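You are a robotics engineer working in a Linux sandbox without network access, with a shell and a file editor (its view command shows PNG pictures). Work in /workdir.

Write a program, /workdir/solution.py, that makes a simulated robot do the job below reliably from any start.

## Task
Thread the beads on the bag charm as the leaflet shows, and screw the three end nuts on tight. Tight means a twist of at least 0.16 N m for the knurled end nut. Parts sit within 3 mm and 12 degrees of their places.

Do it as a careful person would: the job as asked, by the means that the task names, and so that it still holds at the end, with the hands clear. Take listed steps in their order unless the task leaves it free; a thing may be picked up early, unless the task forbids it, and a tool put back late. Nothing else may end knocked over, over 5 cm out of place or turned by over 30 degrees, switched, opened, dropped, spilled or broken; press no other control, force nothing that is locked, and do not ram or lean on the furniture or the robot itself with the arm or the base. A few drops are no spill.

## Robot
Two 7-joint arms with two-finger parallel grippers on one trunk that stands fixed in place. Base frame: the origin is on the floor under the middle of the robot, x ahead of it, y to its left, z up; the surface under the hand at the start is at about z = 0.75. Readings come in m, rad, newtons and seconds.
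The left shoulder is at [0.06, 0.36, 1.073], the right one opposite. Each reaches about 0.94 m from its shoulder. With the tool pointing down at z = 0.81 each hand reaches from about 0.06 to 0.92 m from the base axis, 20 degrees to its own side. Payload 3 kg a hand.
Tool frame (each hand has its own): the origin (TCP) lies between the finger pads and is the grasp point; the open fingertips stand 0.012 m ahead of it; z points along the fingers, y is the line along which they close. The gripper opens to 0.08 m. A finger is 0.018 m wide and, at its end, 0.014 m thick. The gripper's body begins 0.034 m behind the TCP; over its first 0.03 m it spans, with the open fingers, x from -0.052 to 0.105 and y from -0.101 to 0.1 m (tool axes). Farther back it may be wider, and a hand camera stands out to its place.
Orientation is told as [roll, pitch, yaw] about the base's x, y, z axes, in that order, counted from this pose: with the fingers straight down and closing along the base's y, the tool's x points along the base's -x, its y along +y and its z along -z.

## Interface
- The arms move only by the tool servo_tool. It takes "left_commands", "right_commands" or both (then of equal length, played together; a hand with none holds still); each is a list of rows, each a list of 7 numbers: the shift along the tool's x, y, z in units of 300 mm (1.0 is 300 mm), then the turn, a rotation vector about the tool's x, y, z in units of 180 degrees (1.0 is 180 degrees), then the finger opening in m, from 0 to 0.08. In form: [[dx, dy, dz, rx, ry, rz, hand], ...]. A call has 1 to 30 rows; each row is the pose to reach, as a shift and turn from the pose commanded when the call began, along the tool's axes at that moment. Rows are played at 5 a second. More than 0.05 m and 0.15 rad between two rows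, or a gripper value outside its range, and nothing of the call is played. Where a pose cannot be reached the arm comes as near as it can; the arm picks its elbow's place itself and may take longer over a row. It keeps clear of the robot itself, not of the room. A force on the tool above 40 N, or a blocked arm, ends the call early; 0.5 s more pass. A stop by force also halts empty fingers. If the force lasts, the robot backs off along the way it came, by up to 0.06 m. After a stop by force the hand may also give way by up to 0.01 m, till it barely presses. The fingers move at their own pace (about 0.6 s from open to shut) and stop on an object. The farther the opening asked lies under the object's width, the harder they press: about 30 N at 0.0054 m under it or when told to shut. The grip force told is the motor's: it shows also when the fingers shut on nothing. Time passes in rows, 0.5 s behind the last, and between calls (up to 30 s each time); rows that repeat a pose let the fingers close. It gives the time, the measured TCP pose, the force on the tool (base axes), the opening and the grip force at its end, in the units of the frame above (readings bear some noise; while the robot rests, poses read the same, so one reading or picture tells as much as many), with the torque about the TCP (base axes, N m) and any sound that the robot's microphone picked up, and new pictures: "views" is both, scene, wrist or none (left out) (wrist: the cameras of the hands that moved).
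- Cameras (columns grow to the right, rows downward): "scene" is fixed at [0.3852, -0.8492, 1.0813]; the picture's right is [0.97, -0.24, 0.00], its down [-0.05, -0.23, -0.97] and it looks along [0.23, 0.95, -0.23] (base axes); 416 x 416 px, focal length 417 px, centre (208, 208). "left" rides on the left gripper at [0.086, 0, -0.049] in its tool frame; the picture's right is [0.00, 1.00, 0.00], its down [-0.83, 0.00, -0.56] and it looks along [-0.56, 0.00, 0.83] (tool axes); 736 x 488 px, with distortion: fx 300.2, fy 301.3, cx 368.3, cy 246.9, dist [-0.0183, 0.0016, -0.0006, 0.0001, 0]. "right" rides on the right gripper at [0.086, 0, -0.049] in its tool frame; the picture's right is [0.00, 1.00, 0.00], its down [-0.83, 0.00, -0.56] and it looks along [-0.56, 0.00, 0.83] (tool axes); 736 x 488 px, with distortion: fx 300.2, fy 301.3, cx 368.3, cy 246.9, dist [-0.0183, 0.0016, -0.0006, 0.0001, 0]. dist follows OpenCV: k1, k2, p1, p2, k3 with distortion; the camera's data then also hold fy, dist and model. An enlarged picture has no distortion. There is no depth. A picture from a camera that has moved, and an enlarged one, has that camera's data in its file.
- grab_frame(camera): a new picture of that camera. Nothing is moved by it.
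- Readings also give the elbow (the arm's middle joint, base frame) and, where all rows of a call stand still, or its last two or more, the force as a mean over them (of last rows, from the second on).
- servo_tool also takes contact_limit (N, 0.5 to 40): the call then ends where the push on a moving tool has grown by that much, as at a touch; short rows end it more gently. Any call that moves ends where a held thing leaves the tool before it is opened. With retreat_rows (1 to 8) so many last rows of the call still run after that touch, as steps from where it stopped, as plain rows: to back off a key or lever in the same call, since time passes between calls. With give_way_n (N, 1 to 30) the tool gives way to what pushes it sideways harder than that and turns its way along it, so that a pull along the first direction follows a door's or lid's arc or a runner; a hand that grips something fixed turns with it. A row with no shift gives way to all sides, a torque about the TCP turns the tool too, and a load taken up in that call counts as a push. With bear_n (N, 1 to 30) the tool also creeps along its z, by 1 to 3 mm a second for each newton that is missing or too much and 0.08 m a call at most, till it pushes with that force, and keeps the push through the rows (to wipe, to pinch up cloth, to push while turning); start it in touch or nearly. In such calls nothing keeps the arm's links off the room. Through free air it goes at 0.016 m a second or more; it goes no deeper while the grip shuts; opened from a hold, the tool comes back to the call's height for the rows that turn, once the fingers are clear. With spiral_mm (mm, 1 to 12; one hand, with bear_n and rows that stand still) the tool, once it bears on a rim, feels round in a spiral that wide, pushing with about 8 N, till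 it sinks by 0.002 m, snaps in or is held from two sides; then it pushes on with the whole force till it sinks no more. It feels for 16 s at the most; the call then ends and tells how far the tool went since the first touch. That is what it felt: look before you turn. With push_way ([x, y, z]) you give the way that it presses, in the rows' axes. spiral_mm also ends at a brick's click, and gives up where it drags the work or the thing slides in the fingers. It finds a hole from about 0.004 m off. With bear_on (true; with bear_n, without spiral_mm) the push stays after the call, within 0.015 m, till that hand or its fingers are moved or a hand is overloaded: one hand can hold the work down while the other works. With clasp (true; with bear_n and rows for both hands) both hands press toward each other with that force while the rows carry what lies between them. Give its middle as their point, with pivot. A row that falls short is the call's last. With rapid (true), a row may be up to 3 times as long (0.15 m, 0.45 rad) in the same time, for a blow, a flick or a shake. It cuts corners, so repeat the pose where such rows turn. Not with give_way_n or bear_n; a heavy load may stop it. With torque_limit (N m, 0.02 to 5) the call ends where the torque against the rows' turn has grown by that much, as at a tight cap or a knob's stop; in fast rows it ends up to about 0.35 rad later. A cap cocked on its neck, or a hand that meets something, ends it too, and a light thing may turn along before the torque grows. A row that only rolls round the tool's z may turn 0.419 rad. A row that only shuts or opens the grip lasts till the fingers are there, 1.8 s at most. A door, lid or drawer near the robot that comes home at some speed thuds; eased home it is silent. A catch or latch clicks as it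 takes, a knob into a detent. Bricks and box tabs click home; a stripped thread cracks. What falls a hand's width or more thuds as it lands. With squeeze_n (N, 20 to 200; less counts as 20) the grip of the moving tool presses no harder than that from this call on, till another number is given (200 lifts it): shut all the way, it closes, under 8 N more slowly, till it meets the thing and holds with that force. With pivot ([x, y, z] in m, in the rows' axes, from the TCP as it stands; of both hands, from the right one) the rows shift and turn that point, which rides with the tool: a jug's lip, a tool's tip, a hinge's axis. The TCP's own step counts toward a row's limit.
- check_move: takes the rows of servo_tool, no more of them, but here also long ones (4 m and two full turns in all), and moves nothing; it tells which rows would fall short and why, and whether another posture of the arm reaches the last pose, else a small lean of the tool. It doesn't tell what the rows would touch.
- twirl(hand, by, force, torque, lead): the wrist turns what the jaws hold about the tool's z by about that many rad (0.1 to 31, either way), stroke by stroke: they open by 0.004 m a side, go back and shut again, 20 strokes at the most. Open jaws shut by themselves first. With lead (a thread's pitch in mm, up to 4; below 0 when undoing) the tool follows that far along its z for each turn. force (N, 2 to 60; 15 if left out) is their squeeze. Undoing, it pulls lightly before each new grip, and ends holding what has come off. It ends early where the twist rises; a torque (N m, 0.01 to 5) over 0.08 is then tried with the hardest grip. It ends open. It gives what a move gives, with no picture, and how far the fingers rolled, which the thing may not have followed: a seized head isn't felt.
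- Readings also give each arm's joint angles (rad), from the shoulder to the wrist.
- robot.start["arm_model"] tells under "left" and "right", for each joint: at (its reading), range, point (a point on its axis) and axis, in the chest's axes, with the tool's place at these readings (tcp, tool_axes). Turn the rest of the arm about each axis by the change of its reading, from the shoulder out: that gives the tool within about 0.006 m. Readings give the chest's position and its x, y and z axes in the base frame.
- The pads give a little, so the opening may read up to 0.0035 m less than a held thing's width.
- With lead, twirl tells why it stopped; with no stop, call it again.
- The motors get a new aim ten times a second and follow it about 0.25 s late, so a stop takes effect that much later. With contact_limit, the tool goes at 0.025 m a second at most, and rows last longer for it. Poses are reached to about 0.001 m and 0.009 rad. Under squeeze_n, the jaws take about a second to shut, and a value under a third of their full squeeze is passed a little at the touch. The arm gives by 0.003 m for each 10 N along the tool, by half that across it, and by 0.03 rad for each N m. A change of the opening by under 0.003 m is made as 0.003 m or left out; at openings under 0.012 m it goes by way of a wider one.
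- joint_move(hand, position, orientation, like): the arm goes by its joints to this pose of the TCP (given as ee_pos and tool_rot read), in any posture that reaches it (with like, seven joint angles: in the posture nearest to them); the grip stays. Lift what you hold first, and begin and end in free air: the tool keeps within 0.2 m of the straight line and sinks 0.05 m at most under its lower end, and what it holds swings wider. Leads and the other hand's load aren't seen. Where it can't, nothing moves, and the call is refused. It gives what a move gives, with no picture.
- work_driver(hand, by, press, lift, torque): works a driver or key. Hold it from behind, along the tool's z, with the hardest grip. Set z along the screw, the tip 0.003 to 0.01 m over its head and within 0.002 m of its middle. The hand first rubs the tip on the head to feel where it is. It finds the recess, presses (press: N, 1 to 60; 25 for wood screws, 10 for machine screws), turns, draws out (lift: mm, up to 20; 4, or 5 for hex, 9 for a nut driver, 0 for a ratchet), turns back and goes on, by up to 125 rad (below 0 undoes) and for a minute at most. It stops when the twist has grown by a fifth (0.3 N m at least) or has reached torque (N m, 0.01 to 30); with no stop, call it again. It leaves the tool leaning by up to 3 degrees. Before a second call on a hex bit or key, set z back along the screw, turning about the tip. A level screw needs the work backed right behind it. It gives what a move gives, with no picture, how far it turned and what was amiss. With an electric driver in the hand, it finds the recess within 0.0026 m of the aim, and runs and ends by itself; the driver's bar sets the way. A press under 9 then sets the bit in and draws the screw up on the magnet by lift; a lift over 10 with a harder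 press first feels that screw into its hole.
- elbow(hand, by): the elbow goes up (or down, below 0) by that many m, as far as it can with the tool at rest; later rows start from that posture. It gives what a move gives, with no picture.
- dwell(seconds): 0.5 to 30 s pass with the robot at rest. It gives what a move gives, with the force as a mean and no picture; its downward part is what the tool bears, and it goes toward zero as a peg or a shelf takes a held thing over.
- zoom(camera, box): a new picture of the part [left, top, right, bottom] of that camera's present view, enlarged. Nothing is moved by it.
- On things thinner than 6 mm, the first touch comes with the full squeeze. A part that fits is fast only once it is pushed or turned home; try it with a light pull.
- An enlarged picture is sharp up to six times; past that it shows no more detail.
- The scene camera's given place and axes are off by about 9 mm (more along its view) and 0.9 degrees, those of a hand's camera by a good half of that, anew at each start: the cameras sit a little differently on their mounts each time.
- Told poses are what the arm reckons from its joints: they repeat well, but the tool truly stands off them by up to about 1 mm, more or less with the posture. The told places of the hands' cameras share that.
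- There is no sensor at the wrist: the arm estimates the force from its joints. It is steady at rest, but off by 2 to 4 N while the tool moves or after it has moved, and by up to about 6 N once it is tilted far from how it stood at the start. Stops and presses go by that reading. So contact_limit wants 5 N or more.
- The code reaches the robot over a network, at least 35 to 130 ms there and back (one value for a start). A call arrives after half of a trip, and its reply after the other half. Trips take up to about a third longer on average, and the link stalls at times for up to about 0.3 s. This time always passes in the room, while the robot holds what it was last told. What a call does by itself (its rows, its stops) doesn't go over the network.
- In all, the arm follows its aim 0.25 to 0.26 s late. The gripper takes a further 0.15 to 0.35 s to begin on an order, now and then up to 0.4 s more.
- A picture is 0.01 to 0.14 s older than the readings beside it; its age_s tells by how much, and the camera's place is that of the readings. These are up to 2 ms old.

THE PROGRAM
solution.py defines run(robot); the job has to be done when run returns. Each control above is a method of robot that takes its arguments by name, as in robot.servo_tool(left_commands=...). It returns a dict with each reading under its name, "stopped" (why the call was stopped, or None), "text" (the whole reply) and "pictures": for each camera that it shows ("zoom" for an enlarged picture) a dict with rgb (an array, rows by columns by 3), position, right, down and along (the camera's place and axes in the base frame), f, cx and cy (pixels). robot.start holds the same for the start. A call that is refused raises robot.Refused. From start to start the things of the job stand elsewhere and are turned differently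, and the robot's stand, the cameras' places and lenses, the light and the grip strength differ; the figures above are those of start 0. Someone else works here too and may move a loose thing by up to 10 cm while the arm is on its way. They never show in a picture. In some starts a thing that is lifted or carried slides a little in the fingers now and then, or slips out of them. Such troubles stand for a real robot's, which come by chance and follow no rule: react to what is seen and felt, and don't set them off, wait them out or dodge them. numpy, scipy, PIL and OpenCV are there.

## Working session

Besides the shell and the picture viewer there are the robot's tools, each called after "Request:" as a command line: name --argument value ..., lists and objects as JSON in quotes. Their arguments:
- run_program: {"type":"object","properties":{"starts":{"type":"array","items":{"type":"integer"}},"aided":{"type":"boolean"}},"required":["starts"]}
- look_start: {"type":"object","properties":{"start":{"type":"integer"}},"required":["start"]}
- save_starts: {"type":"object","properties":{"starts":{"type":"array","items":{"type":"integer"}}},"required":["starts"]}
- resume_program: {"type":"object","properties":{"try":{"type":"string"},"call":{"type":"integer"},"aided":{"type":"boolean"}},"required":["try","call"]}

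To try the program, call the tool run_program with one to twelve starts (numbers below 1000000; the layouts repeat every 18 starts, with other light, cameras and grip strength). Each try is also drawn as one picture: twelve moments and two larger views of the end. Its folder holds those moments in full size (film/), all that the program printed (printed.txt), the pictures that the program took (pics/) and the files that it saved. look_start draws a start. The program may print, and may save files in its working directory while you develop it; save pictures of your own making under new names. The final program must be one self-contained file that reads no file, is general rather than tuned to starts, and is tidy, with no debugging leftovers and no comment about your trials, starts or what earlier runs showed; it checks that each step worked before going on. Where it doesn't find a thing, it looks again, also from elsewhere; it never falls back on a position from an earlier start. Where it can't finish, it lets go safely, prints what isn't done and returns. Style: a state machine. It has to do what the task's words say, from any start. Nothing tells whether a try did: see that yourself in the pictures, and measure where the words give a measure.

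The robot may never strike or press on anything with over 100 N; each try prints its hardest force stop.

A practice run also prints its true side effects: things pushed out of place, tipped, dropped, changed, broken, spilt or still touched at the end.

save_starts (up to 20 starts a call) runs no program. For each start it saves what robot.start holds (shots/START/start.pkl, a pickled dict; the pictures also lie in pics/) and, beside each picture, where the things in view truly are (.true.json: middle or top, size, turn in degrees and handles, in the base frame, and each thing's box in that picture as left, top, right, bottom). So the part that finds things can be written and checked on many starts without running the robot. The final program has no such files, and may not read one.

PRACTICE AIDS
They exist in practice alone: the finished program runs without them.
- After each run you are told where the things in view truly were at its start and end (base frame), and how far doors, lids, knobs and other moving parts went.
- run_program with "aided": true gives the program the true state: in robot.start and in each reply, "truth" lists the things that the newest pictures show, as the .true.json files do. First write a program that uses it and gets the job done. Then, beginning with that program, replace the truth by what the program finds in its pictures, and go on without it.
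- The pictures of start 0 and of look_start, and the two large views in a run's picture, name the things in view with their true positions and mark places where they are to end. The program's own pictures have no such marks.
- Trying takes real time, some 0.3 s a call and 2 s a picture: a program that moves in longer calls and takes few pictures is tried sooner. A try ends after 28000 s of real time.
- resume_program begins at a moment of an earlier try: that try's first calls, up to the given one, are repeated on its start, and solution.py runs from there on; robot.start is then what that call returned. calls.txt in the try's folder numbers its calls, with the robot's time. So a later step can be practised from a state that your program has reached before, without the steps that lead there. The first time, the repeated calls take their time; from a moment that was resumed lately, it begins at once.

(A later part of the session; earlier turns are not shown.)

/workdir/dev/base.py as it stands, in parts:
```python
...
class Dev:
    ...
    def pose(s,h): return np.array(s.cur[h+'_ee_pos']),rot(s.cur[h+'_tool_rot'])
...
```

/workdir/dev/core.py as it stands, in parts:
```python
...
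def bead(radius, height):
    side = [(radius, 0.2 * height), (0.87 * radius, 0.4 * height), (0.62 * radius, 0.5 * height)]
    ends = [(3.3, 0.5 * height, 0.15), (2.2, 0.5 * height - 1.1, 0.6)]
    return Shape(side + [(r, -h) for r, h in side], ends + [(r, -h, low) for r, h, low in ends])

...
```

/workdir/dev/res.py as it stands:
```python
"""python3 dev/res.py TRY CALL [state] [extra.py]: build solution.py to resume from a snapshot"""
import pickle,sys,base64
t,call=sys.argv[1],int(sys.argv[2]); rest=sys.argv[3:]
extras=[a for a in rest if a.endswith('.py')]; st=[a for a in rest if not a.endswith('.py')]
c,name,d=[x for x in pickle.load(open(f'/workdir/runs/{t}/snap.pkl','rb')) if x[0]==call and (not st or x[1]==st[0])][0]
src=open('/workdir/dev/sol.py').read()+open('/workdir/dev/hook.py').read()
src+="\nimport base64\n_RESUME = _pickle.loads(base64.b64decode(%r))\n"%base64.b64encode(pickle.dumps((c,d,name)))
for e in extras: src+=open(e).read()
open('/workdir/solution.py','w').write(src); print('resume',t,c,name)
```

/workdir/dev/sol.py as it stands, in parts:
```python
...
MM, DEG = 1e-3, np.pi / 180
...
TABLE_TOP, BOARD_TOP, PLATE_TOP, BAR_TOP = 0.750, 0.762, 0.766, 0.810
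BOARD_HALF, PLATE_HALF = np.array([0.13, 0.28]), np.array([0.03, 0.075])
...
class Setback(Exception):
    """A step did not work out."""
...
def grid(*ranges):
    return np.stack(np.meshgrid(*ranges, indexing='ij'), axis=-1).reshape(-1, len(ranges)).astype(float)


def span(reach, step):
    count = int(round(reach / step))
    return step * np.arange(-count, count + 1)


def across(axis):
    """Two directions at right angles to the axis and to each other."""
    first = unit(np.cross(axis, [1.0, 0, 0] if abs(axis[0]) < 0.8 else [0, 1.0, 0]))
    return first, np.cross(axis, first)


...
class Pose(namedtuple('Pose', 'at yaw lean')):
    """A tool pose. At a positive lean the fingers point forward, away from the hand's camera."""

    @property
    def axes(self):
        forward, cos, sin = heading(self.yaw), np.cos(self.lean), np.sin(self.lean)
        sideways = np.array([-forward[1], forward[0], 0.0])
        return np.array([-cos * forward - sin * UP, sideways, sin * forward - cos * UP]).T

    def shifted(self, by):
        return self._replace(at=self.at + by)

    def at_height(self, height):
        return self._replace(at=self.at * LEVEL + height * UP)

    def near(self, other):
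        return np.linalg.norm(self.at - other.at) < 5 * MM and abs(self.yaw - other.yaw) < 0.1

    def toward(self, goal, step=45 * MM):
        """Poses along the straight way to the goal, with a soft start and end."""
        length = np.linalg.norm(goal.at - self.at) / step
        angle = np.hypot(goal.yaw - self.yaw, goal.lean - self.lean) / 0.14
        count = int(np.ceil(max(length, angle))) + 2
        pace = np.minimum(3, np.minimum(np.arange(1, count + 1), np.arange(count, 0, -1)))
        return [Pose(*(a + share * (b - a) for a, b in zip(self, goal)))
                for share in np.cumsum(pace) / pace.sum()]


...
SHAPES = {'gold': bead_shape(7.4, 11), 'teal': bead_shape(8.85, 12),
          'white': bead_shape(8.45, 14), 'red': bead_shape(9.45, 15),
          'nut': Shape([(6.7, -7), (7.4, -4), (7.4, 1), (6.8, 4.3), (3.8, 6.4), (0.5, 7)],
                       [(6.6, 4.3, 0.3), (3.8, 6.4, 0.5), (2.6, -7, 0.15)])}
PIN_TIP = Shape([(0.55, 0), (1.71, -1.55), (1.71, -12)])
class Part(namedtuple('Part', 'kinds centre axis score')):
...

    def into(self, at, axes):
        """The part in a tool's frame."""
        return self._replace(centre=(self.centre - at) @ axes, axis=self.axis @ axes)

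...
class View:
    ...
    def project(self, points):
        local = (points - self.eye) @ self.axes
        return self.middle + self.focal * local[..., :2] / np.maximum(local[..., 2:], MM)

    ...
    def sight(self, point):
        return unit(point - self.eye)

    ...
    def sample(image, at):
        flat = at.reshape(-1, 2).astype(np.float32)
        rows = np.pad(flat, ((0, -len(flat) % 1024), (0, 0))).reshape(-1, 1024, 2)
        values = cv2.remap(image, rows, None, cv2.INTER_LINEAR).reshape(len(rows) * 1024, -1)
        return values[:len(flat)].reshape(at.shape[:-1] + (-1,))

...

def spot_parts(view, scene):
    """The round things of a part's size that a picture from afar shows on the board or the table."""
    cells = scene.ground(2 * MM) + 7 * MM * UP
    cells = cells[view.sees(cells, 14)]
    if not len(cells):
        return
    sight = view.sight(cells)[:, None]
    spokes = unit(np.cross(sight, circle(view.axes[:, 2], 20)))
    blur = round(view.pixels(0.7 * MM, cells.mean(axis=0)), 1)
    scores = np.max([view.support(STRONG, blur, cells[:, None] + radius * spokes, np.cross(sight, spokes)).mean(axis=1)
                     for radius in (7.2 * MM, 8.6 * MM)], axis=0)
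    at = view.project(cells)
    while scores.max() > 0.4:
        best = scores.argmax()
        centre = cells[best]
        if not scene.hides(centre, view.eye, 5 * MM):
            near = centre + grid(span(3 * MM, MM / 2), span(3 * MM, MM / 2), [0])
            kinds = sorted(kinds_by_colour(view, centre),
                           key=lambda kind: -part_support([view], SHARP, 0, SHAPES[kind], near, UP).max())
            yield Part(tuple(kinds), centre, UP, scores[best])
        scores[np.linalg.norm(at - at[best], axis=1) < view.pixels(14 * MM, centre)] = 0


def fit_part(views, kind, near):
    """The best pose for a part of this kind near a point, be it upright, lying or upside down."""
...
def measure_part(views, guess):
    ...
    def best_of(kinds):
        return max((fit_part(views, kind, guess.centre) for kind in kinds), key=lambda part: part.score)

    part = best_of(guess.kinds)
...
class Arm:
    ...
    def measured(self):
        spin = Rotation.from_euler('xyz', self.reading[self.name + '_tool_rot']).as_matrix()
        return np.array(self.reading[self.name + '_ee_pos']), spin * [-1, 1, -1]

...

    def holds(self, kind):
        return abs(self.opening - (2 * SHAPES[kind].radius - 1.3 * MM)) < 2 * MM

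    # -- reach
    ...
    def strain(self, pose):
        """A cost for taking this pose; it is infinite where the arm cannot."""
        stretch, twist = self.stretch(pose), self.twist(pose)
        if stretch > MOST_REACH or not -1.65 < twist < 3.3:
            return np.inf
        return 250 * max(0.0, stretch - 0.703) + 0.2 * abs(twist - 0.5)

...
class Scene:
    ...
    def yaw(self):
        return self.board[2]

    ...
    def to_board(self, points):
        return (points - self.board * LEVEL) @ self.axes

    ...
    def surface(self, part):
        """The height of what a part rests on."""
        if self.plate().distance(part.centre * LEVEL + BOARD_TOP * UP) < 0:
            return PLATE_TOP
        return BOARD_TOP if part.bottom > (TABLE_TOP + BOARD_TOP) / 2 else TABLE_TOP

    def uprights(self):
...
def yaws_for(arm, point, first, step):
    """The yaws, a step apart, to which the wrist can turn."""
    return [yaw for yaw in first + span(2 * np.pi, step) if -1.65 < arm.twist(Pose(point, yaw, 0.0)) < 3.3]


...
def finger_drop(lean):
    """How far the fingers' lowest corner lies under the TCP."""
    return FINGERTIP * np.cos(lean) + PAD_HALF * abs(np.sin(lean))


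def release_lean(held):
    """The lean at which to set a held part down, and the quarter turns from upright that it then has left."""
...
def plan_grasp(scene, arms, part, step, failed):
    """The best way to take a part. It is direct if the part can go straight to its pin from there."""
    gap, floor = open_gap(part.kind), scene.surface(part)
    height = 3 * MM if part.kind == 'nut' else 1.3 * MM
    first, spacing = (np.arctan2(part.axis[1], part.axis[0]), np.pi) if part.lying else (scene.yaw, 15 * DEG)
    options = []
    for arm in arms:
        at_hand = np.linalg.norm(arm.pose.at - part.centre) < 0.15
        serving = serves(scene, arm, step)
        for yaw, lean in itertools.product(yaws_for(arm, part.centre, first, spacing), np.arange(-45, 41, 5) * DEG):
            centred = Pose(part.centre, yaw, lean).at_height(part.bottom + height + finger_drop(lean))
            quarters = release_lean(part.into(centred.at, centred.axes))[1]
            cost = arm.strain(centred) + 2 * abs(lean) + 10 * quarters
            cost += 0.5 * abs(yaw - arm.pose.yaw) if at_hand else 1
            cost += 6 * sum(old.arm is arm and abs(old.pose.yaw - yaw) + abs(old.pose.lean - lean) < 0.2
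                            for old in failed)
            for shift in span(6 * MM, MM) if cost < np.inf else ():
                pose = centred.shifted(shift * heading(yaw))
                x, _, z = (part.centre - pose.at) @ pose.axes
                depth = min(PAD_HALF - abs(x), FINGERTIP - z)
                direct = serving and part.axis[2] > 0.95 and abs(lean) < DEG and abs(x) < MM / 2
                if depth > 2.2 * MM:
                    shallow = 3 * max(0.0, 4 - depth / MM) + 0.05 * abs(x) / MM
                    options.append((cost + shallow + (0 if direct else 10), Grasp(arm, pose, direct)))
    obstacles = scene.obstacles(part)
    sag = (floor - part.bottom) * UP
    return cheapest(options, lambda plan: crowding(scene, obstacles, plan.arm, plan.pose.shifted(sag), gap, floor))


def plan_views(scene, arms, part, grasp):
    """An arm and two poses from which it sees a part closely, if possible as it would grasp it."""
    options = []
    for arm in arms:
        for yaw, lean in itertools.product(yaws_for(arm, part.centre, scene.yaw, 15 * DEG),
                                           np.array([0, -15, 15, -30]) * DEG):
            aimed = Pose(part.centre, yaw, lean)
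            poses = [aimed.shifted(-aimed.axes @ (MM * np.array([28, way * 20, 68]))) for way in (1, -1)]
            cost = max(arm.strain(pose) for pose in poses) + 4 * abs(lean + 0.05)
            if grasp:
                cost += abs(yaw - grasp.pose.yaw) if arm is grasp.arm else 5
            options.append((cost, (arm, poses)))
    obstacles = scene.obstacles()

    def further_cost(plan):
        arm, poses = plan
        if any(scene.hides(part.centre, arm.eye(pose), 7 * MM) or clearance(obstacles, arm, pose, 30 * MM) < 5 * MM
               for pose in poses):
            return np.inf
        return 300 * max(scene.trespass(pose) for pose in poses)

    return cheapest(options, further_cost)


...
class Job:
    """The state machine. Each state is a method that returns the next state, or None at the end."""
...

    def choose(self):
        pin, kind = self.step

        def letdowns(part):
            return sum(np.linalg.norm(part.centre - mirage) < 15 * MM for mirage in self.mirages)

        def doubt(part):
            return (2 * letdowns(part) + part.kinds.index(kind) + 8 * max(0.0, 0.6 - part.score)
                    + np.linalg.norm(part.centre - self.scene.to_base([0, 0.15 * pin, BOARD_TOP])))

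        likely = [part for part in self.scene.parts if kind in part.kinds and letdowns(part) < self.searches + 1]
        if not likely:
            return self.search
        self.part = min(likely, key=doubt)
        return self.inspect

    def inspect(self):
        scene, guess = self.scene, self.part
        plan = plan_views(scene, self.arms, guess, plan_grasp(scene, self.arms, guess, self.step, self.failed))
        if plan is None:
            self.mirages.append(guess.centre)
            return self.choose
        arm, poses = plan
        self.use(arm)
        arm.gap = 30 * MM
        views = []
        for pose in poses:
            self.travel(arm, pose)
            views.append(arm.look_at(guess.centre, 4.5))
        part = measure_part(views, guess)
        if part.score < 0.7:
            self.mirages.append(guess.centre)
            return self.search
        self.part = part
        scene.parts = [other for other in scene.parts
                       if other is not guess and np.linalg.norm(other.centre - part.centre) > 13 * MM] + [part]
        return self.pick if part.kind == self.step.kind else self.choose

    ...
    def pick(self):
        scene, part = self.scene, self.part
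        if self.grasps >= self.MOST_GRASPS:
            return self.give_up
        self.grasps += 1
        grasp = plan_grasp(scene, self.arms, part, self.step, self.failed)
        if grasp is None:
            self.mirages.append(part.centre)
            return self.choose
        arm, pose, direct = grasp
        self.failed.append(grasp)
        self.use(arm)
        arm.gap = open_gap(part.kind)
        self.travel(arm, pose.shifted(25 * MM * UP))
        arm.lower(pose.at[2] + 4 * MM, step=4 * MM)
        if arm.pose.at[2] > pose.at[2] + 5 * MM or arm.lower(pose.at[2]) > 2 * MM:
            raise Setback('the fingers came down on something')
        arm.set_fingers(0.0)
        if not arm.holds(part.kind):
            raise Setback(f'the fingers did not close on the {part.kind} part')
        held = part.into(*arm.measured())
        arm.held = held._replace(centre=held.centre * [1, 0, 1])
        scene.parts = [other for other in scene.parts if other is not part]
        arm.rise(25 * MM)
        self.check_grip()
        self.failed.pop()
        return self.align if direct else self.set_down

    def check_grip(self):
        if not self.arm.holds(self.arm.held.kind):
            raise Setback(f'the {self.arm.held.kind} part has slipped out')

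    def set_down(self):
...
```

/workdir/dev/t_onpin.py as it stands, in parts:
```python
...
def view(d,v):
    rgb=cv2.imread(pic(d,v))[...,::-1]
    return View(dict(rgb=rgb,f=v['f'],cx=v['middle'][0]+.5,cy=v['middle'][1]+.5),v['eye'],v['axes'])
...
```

View /workdir/dev/v1.png

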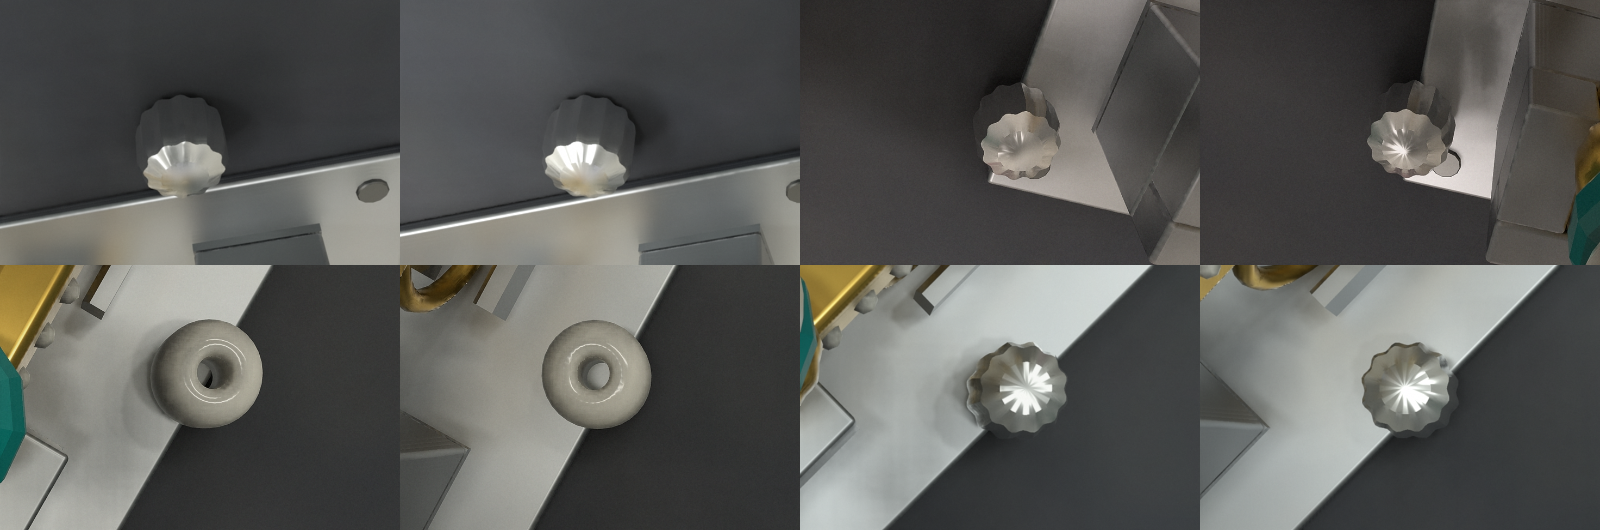

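```bash
cd /workdir; cp dev/sol.py dev/sol_022.py; python3 - <<'EOF'
s=open('dev/sol.py').read()
def rep(a,b):
    global s
    assert s.count(a)==1,(s.count(a),a)
    s=s.replace(a,b)
rep("[(6.6, 4.3, 0.3), (3.8, 6.4, 0.5), (2.6, -7, 0.15)])}","[(6.6, 4.3, 0.3), (3.8, 6.4, 0.5), (5.8, -7, 0.15), (3.2, -7, 0.15)])}")
rep('''def spot_parts(view, scene):''','''def streakiness(view, centre):
    """Above zero where a part shows the streaks of knurled metal, below where it is smooth like a white bead."""
    spots = grid(span(9 * MM, MM / 10), span(9 * MM, MM / 10))
    patch = view.sample(view.rgb, view.project(centre + spots @ across(view.sight(centre)))).mean(axis=1)
    fine, coarse = (cv2.GaussianBlur(patch.reshape(181, 181), (0, 0), blur).ravel() for blur in (2, 8))
    inside = np.linalg.norm(spots, axis=1) < 7 * MM
    return np.log((np.percentile(np.abs(fine - coarse)[inside], 55) + 1e-6) / (np.median(patch[inside]) + 1e-6) / 0.021)


def spot_parts(view, scene):''')
rep('''        return max((fit_part(views, kind, guess.centre) for kind in kinds), key=lambda part: part.score)
''','''        fits = sorted((fit_part(views, kind, guess.centre) for kind in kinds), key=lambda fit: fit.score)
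        metal = np.mean([streakiness(view, fits[-1].centre) for view in views])
        return max(fits, key=lambda fit: fit.score + metal * (fit.kind == 'nut'))
''')
rep('''    def holds(self, kind):
        return abs(self.opening - (2 * SHAPES[kind].radius - 1.3 * MM)) < 2 * MM
''','''    def holds(self, kind, askew=False):
        """Whether the opening fits such a part, gripped squarely by its sides or any other way."""
        shape = SHAPES[kind]
        least, most = (shape.half, shape.radius + MM) if askew else (shape.radius, shape.radius)
        return 2 * least - 3.3 * MM < self.opening < 2 * most + 0.7 * MM
''')
rep('''    def into(self, at, axes):''','''    @property
    def askew(self):
        """Of a part in a tool's frame: whether the fingers meet it other than squarely by its sides."""
        return abs(self.axis[1]) > 0.2

    def into(self, at, axes):''')
rep('''    first, spacing = (np.arctan2(part.axis[1], part.axis[0]), np.pi) if part.lying else (scene.yaw, 15 * DEG)
''','''    first = np.arctan2(part.axis[1], part.axis[0]) if part.lying else scene.yaw
''')
rep('''        for yaw, lean in itertools.product(yaws_for(arm, part.centre, first, spacing), np.arange(-45, 41, 5) * DEG):
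            centred = Pose(part.centre, yaw, lean).at_height(part.bottom + height + finger_drop(lean))
            quarters = release_lean(part.into(centred.at, centred.axes))[1]
            cost = arm.strain(centred) + 2 * abs(lean) + 10 * quarters
''','''        for yaw, lean in itertools.product(yaws_for(arm, part.centre, first, 15 * DEG), np.arange(-45, 41, 5) * DEG):
            centred = Pose(part.centre, yaw, lean).at_height(part.bottom + height + finger_drop(lean))
            held = part.into(centred.at, centred.axes)
            # An askew grip only serves to move a lying part to where there is room for a square one.
            turns = 4 - np.abs(held.axis[:2]).max() if held.askew else release_lean(held)[1]
            cost = arm.strain(centred) + 2 * abs(lean) + 10 * turns
''')
rep('''def plan_views(scene, arms, part, grasp):
    """An arm and two poses from which it sees a part closely, if possible as it would grasp it."""''',
'''def plan_views(scene, arms, part, grasp, swing):
    """An arm and two poses from which it sees a part closely, if possible a swing away from the grasp's yaw."""''')
rep('''                cost += abs(yaw - grasp.pose.yaw) if arm is grasp.arm else 5
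''','''                cost += abs(abs(yaw - grasp.pose.yaw) - swing) if arm is grasp.arm else 5
''')
rep('''    def choose(self):
        pin, kind = self.step

        def letdowns(part):
            return sum(np.linalg.norm(part.centre - mirage) < 15 * MM for mirage in self.mirages)

        def doubt(part):
            return (2 * letdowns(part) + part.kinds.index(kind)''','''    def letdowns(self, part):
        """How often nothing could be taken where this part seems to be."""
        return sum(np.linalg.norm(part.centre - mirage) < 15 * MM for mirage in self.mirages)

    def choose(self):
        pin, kind = self.step

        def doubt(part):
            return (2 * self.letdowns(part) + part.kinds.index(kind)''')
rep("if kind in part.kinds and letdowns(part) < self.searches + 1]","if kind in part.kinds and self.letdowns(part) <= self.searches]")
rep('''        plan = plan_views(scene, self.arms, guess, plan_grasp(scene, self.arms, guess, self.step, self.failed))
''','''        grasp = plan_grasp(scene, self.arms, guess, self.step, self.failed)
        plan = plan_views(scene, self.arms, guess, grasp, swing=0.7 * (self.letdowns(guess) % 4))
''')
rep("        if part.score < 0.7:\n","        if part.score < 0.56 or part.bottom < scene.surface(part) - 6 * MM:\n")
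rep('''        if not arm.holds(part.kind):
            raise Setback(f'the fingers did not close on the {part.kind} part')
        held = part.into(*arm.measured())
''','''        held = part.into(*arm.measured())
        if not arm.holds(held.kind, held.askew):
            raise Setback(f'the fingers did not close on the {part.kind} part')
''')
rep('''        if not self.arm.holds(self.arm.held.kind):
            raise Setback(f'the {self.arm.held.kind} part has slipped out')
''','''        held = self.arm.held
        if not self.arm.holds(held.kind, held.askew):
            raise Setback(f'the {held.kind} part has slipped out')
''')
open('dev/sol.py','w').write(s)
EOF
awk 'length>120' dev/sol.py; cat dev/t_plan.py | head -60
```

```text
import sys; sys.path.insert(0,'dev')
from sol import *
import json,glob,pickle,time
K={0.015:'gold',0.017:'white',0.018:'teal',0.019:'red'}
class Rb: pass
def layout(s):
    th={}
    for f in glob.glob(f'shots/{s}/pics/*.true.json'):
        for t in json.load(open(f))['things']: th[(t['name'],tuple(t['centre']))]=t
    b=[np.array(k[1]) for k in th if 'board' in k[0]]+[np.array(k[1])-[0.01,0,0] for k in th if 'bar' in k[0].split()]
    b=b[0] if b else np.array([0.75,0.0,0])
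    sc=Scene(np.array([b[0],b[1],0]),np.array([b[0]+0.165,b[1],0,0.5]))
    for k,t in th.items():
        kind='nut' if 'nut' in k[0] else K.get((t.get('size') or [0])[0]) if 'bead' in k[0] else None
        if kind:
            c=np.array(k[1]); d=c-b; ax=UP
            if t.get('tilt'): ax=np.array([1.,0,0]) if abs(d[0])-0.13>abs(d[1])-0.28 else np.array([0,1.,0])
            c[2]=(0.75 if c[2]<0.763 else 0.762)+SHAPES[kind].extent(ax,-UP)
            sc.parts.append(Part((kind,),c,ax,1))
    r=Rb(); r.start=pickle.load(open(f'shots/{s}/start.pkl','rb'))
    arms=[Arm(r,'left',1),Arm(r,'right',-1)]
    for a in arms: a.pose=a.home
    return sc,arms
if __name__=='__main__':
  for s in map(int,sys.argv[1:]) if sys.argv[1:] else range(18):
    sc,arms=layout(s); out=[]; t0=time.time()
    for p in sc.parts:
        step=Step(0 if p.kind=='red' else int(np.sign(p.centre[1]-sc.board[1]) or 1),p.kind)
        g=plan_grasp(sc,arms,p,step,[]); v=plan_views(sc,arms,p,g)
        d=np.round(sc.to_board(p.centre)[:2]*1000).astype(int); tag=f"{p.kind[0]}{'L' if p.lying else ''}{'_' if p.bottom<0.755 else ''}({d[0]},{d[1]})"
        if v is None: out.append(tag+' NOVIEW')
        if g is None: out.append(tag+' NOGRASP'); continue
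        room=clearance(sc.obstacles(p),g.arm,g.pose,open_gap(p.kind),sc.surface(p))*1000
        h=p.into(g.pose.at,g.pose.axes); x,_,z=h.centre*1000
        if not g.direct or room<4 or g.arm.stretch(g.pose)>0.708:
            g.arm.held=h; g.arm.pose=g.pose; sd=plan_set_down(sc,arms,g.arm,step); g.arm.pose=g.arm.home
            out.append(f"{tag} {g.arm.name[0]} y{g.pose.yaw/DEG:.0f} l{g.pose.lean/DEG:.0f} x{x:.1f} z{z:.1f} r{room:.1f} s{g.arm.stretch(g.pose):.3f}"+(' D' if g.direct else ' NOSPOT' if sd is None else f' >l{sd.lean/DEG:.0f}'))
    print(s,sc.board[:2],'%.1fs'%((time.time()-t0)/13),'serve',[''.join(a.name[0] for a in arms if serves(sc,a,Step(p,'nut'))) for p in(-1,0,1)],' | '.join(out))
```

```bash
cd /workdir; python3 - <<'EOF'
s=open('dev/sol.py').read()
def rep(a,b):
    global s
    assert s.count(a)==1,(s.count(a),a)
    s=s.replace(a,b)
rep("turns = 4 - np.abs(held.axis[:2]).max() if held.askew else","turns = 4 + abs(np.sin(2 * (yaw - first))) if held.askew else")
rep('''        return BOARD_TOP if part.bottom > (TABLE_TOP + BOARD_TOP) / 2 else TABLE_TOP
''','''        well_inside = np.all(np.abs(self.to_board(part.centre)[:2]) < BOARD_HALF - 5 * MM)
        return BOARD_TOP if well_inside or part.bottom > (TABLE_TOP + BOARD_TOP) / 2 else TABLE_TOP
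''')
open('dev/sol.py','w').write(s)
EOF
sed -i 's/plan_views(sc,arms,p,g)/plan_views(sc,arms,p,g,0)/; s/(. D. if g.direct else/(" ASKEW" if h.askew else "")+(" D" if g.direct else/' dev/t_plan.py; sed -i "s/(\" ASKEW\" if h.askew else \"\")+(\" D\"/(' ASKEW' if h.askew else '')+(' D'/" dev/t_plan.py; python3 dev/t_plan.py | cut -c1-420
```

```text
0 [ 0.65 -0.05] 0.2s serve ['lr', 'lr', 'lr'] g_(185,211) NOVIEW | g_(185,211) NOGRASP | wL_(-13,296) r y90 l25 x1.3 z7.6 r4.1 s0.705 >l-45 | g(-15,91) r y135 l0 x0.0 z7.8 r1.1 s0.620 D
1 [0.75 0.05] 0.3s serve ['l', 'l', 'l'] t(25,-93) r y105 l5 x-5.3 z8.5 r4.0 s0.697 >l5 | g(82,113) l y-15 l0 x0.0 z7.8 r4.0 s0.715 D | r(111,-122) r y0 l25 x2.6 z8.0 r14.9 s0.702 >l25 | w_(-139,-78) r y0 l-5 x-4.6 z6.6 r4.0 s0.575 >l-5
2 [0.65 0.1 ] 0.3s serve ['lr', 'lr', 'lr'] t_(144,-229) r y0 l10 x2.5 z8.3 r3.7 s0.660 >l10 | g_(145,172) l y0 l15 x2.5 z9.3 r4.2 s0.616 >l15
3 [0.65 0.  ] 0.1s serve ['lr', 'lr', 'lr'] gL_(147,143) l y0 l15 x0.1 z8.0 r4.2 s0.643 >l15
4 [0.7  0.05] 0.4s serve ['lr', 'lr', 'lr'] g(39,91) l y30 l5 x4.7 z8.1 r4.2 s0.624 >l5 | tL_(149,-227) r y0 l25 x-0.7 z8.0 r4.3 s0.659 >l-45 | w(-45,25) r y15 l20 x3.9 z7.7 r4.5 s0.602 >l20 | w_(-140,-188) r y0 l-5 x-4.6 z6.6 r4.0 s0.482 >l-5
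5 [0.75 0.05] 0.2s serve ['l', 'l', 'l'] t(30,-144) r y45 l0 x0.0 z7.3 r10.8 s0.686 >l0 | t(-78,-247) r y45 l0 x0.0 z7.3 r6.4 s0.553 >l0 | r(32,-188) r y45 l0 x0.0 z5.8 r10.7 s0.673 >l0 | g(-36,-263) r y45 l0 x0.0 z7.8 r7.6 s0.589 >l0 | t_(143,102) l y0 l25 x5.1 z8.5 r4.1 s0.712 >l25
6 [0.65 0.  ] 0.2s serve ['lr', 'lr', 'lr'] wL_(-20,295) l y-90 l-40 x-3.4 z7.1 r2.1 s0.534 >l30 | wL_(-166,151) l y0 l25 x0.4 z8.0 r17.1 s0.345 >l-45 | t_(146,141) l y0 l15 x1.4 z9.1 r4.2 s0.644 >l15
7 [0.75 0.15] 0.2s serve ['l', 'l', 'l'] t(104,-148) l y-210 l-35 x-5.0 z8.9 r4.7 s0.702 >l-35 | w_(-144,181) l y0 l0 x0.0 z6.3 r3.3 s0.470 D | t(11,-262) r y45 l0 x0.0 z7.3 r44.3 s0.662 >l0 | r(87,-187) r y30 l20 x1.8 z7.9 r12.1 s0.700 >l20 | g(114,-235) r y30 l25 x5.3 z9.0 r6.7 s0.700 >l25 | t_(139,208) l y0 l15 x5.3 z8.1 r3.6 s0.706 >l15
8 [0.7 0. ] 0.3s serve ['lr', 'lr', 'lr'] t(122,-83) r y15 l10 x4.5 z8.0 r21.1 s0.699 >l10 | w(-37,44) l y-15 l25 x3.7 z8.0 r4.7 s0.535 >l25
9 [0.75 0.1 ] 0.2s serve ['l', 'l', 'l'] t(121,-227) r y15 l20 x5.1 z8.3 r4.7 s0.704 >l20 | t_(-16,-290) r y90 l-10 x-4.5 z8.0 r3.5 s0.624 >l-10 | g(119,216) l y-30 l10 x4.5 z8.5 r13.2 s0.702 >l10 | r(120,-184) r y45 l30 x3.4 z7.9 r8.1 s0.701 >l30 | wL_(-151,-119) r y0 l25 x0.4 z8.0 r9.0 s0.503 >l-45
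10 [0.75 0.1 ] 0.2s serve ['l', 'l', 'l'] g(-6,91) l y75 l0 x5.0 z7.8 r3.8 s0.624 >l0 | t(26,-226) r y45 l0 x0.0 z7.3 r12.6 s0.671 >l0 | t(56,-267) r y45 l0 x0.0 z7.3 r12.6 s0.689 >l0 | g_(145,174) l y-180 l-30 x-5.3 z9.1 r4.5 s0.682 >l-30 | r(63,-81) l y-15 l10 x0.3 z7.2 r6.3 s0.712 >l10 | gL_(-66,-313) r y90 l-40 x-4.1 z7.9 r2.1 s0.613 >l30 | t(126,95) l y-15 l15 x4.3 z8.3 r19.3 s0.706 >l15 | wL_(-150,-82) l y0 l25
11 [0.7 0.1] 0.1s serve ['lr', 'l', 'l'] r(93,-105) r y15 l10 x0.3 z7.2 r4.9 s0.700 >l10
12 [0.65 0.  ] 0.1s serve ['lr', 'lr', 'lr'] 
13 [0.65 0.05] 0.2s serve ['lr', 'lr', 'lr'] wL_(68,296) l y-90 l-40 x-2.6 z7.8 r2.1 s0.603 >l30
14 [0.75 0.  ] 0.3s serve ['r', 'lr', 'l'] g(91,100) l y-135 l-25 x-5.3 z9.0 r6.1 s0.711 >l-25 | t(83,-89) r y0 l10 x4.5 z8.0 r14.0 s0.709 >l10 | wL_(-158,100) l y0 l25 x0.4 z8.0 r16.0 s0.456 >l-45 | g(100,136) l y15 l15 x5.4 z8.5 r4.9 s0.702 >l15 | w_(-39,290) l y-90 l-10 x-5.3 z6.8 r4.0 s0.580 >l-10
15 [0.75 0.  ] 0.3s serve ['r', 'lr', 'l'] g(101,201) l y-45 l10 x4.5 z8.5 r29.7 s0.700 >l10 | t(99,-249) r y45 l0 x0.0 z7.3 r5.2 s0.715 D | g_(139,88) l y-180 l-30 x-6.1 z8.6 r0.9 s0.718 >l-30 | r(89,-208) r y45 l0 x0.0 z5.8 r4.9 s0.712 D | g_(-138,-210) r y0 l0 x-5.0 z7.8 r3.7 s0.490 >l0 | n(-40,47) l y-15 l25 x5.4 z9.1 r6.4 s0.574 >l25
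16 [0.7 0.1] 0.1s serve ['lr', 'l', 'l'] r(109,-113) r y15 l15 x0.0 z7.9 r6.4 s0.696 >l15
17 [0.65 0.1 ] 0.2s serve ['lr', 'lr', 'lr'] g_(141,139) l y0 l10 x4.5 z8.5 r3.6 s0.633 >l10 | tL_(145,-210) r y0 l25 x2.1 z6.8 r4.1 s0.631 >l-45
```

```bash
cd /workdir; for s in 37 41 44 50; do grep -n "INSPECT" runs/022_start$s/log.txt | awk '{print $2,$3}' | tr '\n' ' ' | cut -c1-900; echo; done; grep -B3 -A1 "#300    part" runs/022_start37/log.txt | cut -c1-150; grep -B3 "#241    part" runs/022_start41/log.txt | cut -c1-150
```

```text
39.8 #32 73.7 #56 87.8 #61 124.2 #82 156.7 #107 187.4 #122 213.5 #141 249.0 #163 279.0 #179 305.6 #198 347.4 #229 370.9 #245 394.4 #261 418.4 #278 443.0 #295 467.8 #312 494.1 #330 521.3 #348 

41.4 #32 68.4 #46 103.4 #69 130.9 #88 158.8 #103 191.7 #124 219.6 #139 272.1 #180 283.8 #186 311.2 #201 350.8 #234 377.5 #254 402.9 #274 426.4 #292 452.8 #312 480.1 #331 492.9 #338 516.6 #356 540.7 #374 

34.2 #31 66.5 #51 86.0 #67 116.9 #87 147.1 #103 171.8 #122 198.2 #141 228.1 #161 253.8 #180 278.8 #194 306.6 #213 334.4 #232 366.0 #252 370.0 #256 376.4 #260 383.9 #264 412.7 #283 445.5 #308 523.2 #361 560.1 #378 566.9 #383 597.3 #408 606.6 #413 745.6 #459 778.6 #485 796.5 #500 802.9 #504 822.1 #520 828.2 #524 859.1 #539 #610 INSPECT #617 INSPECT #633 INSPECT #637 INSPECT #653 INSPECT #658 INSPECT #674 INSPECT #678 INSPECT #695 INSPECT #699 INSPECT #716 INSPECT #721 INSPECT #737 INSPECT #741 INSPECT #758 INSPECT #762 INSPECT 

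35.3 #31 67.9 #51 99.6 #68 126.4 #89 154.8 #104 179.5 #123 205.0 #141 236.3 #161 261.4 #175 286.2 #194 318.3 #215 327.4 #220 353.2 #234 379.8 #253 411.6 #273 421.0 #278 432.1 #283 465.4 #306 476.3 #311 482.9 #315 490.2 #319 526.3 #336 555.5 #356 693.3 #402 731.6 #430 753.5 #446 790.2 #474 936.4 #521 952.1 #537 973.6 #553 993.9 #570 #586 INSPECT #602 INSPECT #602 INSPECT #620 INSPECT #636 INSPECT #652 INSPECT #652 INSPECT 

 443.0 #295    found 13 w/n(-48,194)0.97 w/n(-84,220)0.96 n/w(-86,18)0.90 n/w(-140,-76)0.90 n/w(-84,-102)0.88 n/w(-73,58)0.87 g(-36,-10)0.74 r(112,-12
 443.0 #295 CHOOSE (0, 'gold')  real 601
 443.0 #295 INSPECT   
 456.3 #300    part gold [712.7, 37.2, 769.9] axis [-0.48, 0.88, 0.0] score 0.95 moved [-0.2, -1.8, 0.9] bottom 762.5 TRUE gold tilt 90 err [-0.3, -0.
 456.3 #300 PICK   
 350.8 #234 CHOOSE (1, 'teal')  real 479
 350.8 #234 INSPECT   
 356.6 #236    elbow left [-0.053, 0.458, 1.3628] -> [-0.0548, 0.4381, 1.3691] tool moved [0.3, -0.2, -0.1] took 1.0
 363.4 #241    part teal [669.7, -102.9, 769.8] axis [-0.98, 0.2, 0.0] score 0.96 moved [1.9, 2.5, 0.8] bottom 761.0 TRUE teal tilt 90 err [0.7, 2.1, 
```

```bash
cd /workdir; cat dev/x_short.py; cat > dev/x_steps.py <<'EOF'

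def _prepare(job):
    n = len(job.todo); adv = Job.advance
    def a(s):
        r = adv(s)
        return s.finish if len(s.todo) <= n - 1 else r
    Job.advance = a
EOF
python3 dev/res.py 022_start37 295 inspect dev/x_steps.py
```

```text
def _prepare(job):
    global STEPS
    STEPS = STEPS[:3] + [Step(0, 'nut')]
    job.todo = list(STEPS)
resume 022_start37 295 inspect
```

Request:
resume_program --try "022_start37" --call 295 --aided true

```text
start 37: the program ran to its end; ended at 538 s after 51 calls; force stops 0; side effects: none; picture: runs/023_start37/film.png
truly, at the start (base frame, m): barrel bead middle [0.793, 0.211, 0.767], turned 167.0 degrees; barrel bead middle [0.775, -0.043, 0.768], turned 48.0 degrees; barrel bead middle [0.667, 0.268, 0.769], turned 10.0 degrees; barrel bead middle [0.719, -0.028, 0.768], turned -177.0 degrees; barrel bead middle [0.832, 0.163, 0.767], turned 16.0 degrees; barrel bead middle [0.861, -0.072, 0.769], turned -131.0 degrees; barrel bead middle [0.703, 0.243, 0.769], turned -105.0 degrees; barrel bead middle [0.627, -0.173, 0.767], turned -83.0 degrees; barrel bead middle [0.74, 0.243, 0.768], turned 23.0 degrees; barrel bead middle [0.611, -0.028, 0.757], turned -15.0 degrees; knurled end nut middle [0.675, 0.105, 0.769], turned -90.0 degrees; knurled end nut middle [0.665, 0.068, 0.769], turned 37.0 degrees; knurled end nut middle [0.666, -0.054, 0.769], turned 104.0 degrees
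truly, at the end (base frame, m): barrel bead middle [0.76, 0.086, 0.815], turned 146.0 degrees; barrel bead middle [0.76, 0.014, 0.827], turned 4.0 degrees; barrel bead middle [0.667, 0.268, 0.769], turned 10.0 degrees; barrel bead middle [0.76, 0.05, 0.816], turned -39.0 degrees; barrel bead middle [0.76, 0.015, 0.815], turned 42.0 degrees; barrel bead middle [0.861, -0.072, 0.769], turned -132.0 degrees; barrel bead middle [0.703, 0.243, 0.769], turned -105.0 degrees; barrel bead middle [0.76, 0.05, 0.827], turned -31.0 degrees; barrel bead middle [0.76, 0.084, 0.827], turned 20.0 degrees; barrel bead middle [0.611, -0.028, 0.757], turned -15.0 degrees; knurled end nut middle [0.675, 0.105, 0.769], turned -90.0 degrees; knurled end nut middle [0.665, 0.068, 0.769], turned 37.0 degrees; knurled end nut middle [0.666, -0.054, 0.769], turned 104.0 degrees; pink t-shirt middle [0.725, -0.488, 0.776], its own corners (two of the hem, then the upper outer ends) [[0.67, -0.511, 0.756], [0.695, -0.464, 0.752], [0.734, -0.522, 0.751], [0.723, -0.342, 0.757]], the middle of its top edge [0.764, -0.45, 0.752], 20% lying open
Not done: white on the right pin, white on the left pin, red on the middle pin, white on the middle pin, nut on the right pin, nut on the left pin, nut on the middle pin
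```

```bash
cd /workdir; grep -v "lower\|reply" runs/023_start37/log.txt | cut -c1-170; python3 dev/res.py 022_start44 378 inspect; grep "#378 \|#361 \|#367 " runs/022_start44/log.txt | cut -c1-140
```

```text
   0.0 #295 INSPECT   
 456.3 #301    part gold [712.1, 36.9, 770.5] axis [-0.48, 0.88, 0.0] score 0.96 moved [-0.8, -2.1, 1.5] bottom 763.1 TRUE gold tilt 90 err [-0.9, -1.1, 1.5]
 456.3 #301 PICK   
 456.3 #301    grasp left [710.4, 36.0, 779.1] yaw -151 lean -45 staged in tool [-4.6, 0.0, 7.5] room 3.5 stretch 0.593
 468.9 #306 SET_DOWN   
 468.9 #306    set down [655.0, 177.5, 776.3] yaw -150 lean 20
 481.6 #312 INSPECT   
 487.2 #316    part gold [645.3, 172.2, 769.6] axis [-0.54, 0.84, 0.0] score 1.01 moved [-3.7, -2.0, 2.1] bottom 762.2 TRUE gold tilt 90 err [-0.7, -0.8, 0.6]
 487.2 #316 PICK   
 487.2 #316    grasp left [645.3, 172.2, 778.0] yaw -57 lean 25 staged in tool [3.6, 0.0, 7.7] room 17.4 stretch 0.484
 497.0 #321 SET_DOWN   
 497.0 #321    set down [655.5, 195.1, 776.6] yaw -30 lean -45
 507.4 #326 INSPECT   
 511.6 #330    part gold [650.8, 197.4, 767.9] axis [0.0, 0.0, 1.0] score 1.23 moved [2.0, -1.9, 0.4] bottom 762.4 TRUE gold tilt 0 err [-1.2, -0.6, 0.9]
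 511.6 #330 PICK   
 511.6 #330    grasp left [650.8, 197.4, 775.7] yaw -30 lean 0 direct in tool [0.0, 0.0, 7.8] room 26.3 stretch 0.532
 520.9 #335 ALIGN  left 
 525.9 #339    tip 2 [759.0, 49.0, 870.0] 0.85 TRUE err tool [-0.1, -1.4, -1.0]
 525.9 #340    in hand gold [-0.3, -1.0, 7.6] axis [-0.0, 0.0, -1.0] score 0.79 expected [-0.1, 0.0, 8.1] [-0.0, 0.0, -1.0] gap 0.0137 TRUE gold tilt 0 err [0.4, -0.3, 0.
 525.9 #340 THREAD   
 532.8 #343 CONFIRM (0, 'gold')  
 534.6 #345    on pin gold [759.3, 49.4, 827.0] axis [0.0, 0.0, 1.0] score 0.93 dz -1.5 TRUE gold tilt 0 err [-0.7, -0.6, 0.0]
 534.6 #345 FINISH   
 538.3 #346 END real 156
 538.3 #346 ELBOW left y max 0.402  z min 1.106  right y min -0.383 z min 1.377
resume 022_start44 378 inspect
 523.2 #361    found 5 n/w(-113,-38)0.86 n/w(-93,116)0.86 n/w(-37,-41)0.79 w/n(26,-66)0.44 n/w(-106,242)0.42
 523.2 #361 CHOOSE (-1, 'nut')  real 819
 523.2 #361 INSPECT   
 536.9 #367    part nut [662.9, -42.3, 769.1] axis [-0.95, 0.32, 0.0] score 0.74 moved [1.1, -0.7, 0.1] bottom 761.7 TRUE nut tilt 89 err [-
 536.9 #367 PICK   
 536.9 #367    grasp right [662.9, -42.3, 779.5] yaw -19 lean 30 staged in tool [5.2, 0.0, 9.0] room 2.7 stretch 0.549
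 560.1 #378 INSPECT   
```

Request:
resume_program --try "022_start44" --call 378 --aided true

```text
start 44: the program ran to its end; ended at 1162 s after 238 calls; force stops 0; side effects: none; picture: runs/024_start44/film.png
truly, at the start (base frame, m): barrel bead middle [0.802, 0.227, 0.767], turned -55.0 degrees; barrel bead middle [0.822, -0.083, 0.768], turned 104.0 degrees; barrel bead middle [0.663, 0.044, 0.769], turned -111.0 degrees; barrel bead middle [0.634, -0.242, 0.768], turned -121.0 degrees; barrel bead middle [0.785, 0.12, 0.767], turned 102.0 degrees; barrel bead middle [0.815, -0.196, 0.769], turned -127.0 degrees; barrel bead middle [0.624, 0.193, 0.769], turned -75.0 degrees; barrel bead middle [0.819, -0.253, 0.767], turned 17.0 degrees; barrel bead middle [0.698, 0.182, 0.768], turned -117.0 degrees; barrel bead middle [0.55, -0.152, 0.757], turned -51.0 degrees; knurled end nut middle [0.608, 0.116, 0.769], turned 121.0 degrees; knurled end nut middle [0.589, -0.04, 0.769], turned 143.0 degrees; knurled end nut middle [0.629, -0.191, 0.769], turned -157.0 degrees; charm bar middle [0.71, 0.0, 0.817], turned -90.0 degrees
truly, at the end (base frame, m): barrel bead middle [0.711, 0.0, 0.827], turned -75.0 degrees; barrel bead middle [0.711, 0.0, 0.816], turned 120.0 degrees; barrel bead middle [0.71, -0.034, 0.84], turned -163.0 degrees; barrel bead middle [0.71, -0.035, 0.827], turned -119.0 degrees; barrel bead middle [0.711, 0.034, 0.815], turned 105.0 degrees; barrel bead middle [0.71, 0.0, 0.84], turned -123.0 degrees; barrel bead middle [0.71, 0.034, 0.84], turned -79.0 degrees; barrel bead middle [0.709, -0.034, 0.815], turned 51.0 degrees; barrel bead middle [0.71, 0.034, 0.827], turned -122.0 degrees; barrel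 bead middle [0.71, 0.0, 0.855], turned -16.0 degrees; knurled end nut middle [0.71, 0.035, 0.854], turned -174.0 degrees; knurled end nut middle [0.71, 0.0, 0.869], turned -144.0 degrees; knurled end nut middle [0.71, -0.035, 0.854], turned 154.0 degrees; pink t-shirt middle [0.675, -0.538, 0.776], its own corners (two of the hem, then the upper outer ends) [[0.62, -0.561, 0.756], [0.646, -0.514, 0.752], [0.684, -0.571, 0.751], [0.674, -0.392, 0.757]], the middle of its top edge [0.715, -0.499, 0.752], 20% lying open
Setback: the nut part does not go onto the pin
All beads are threaded and the end nuts are tight.
```

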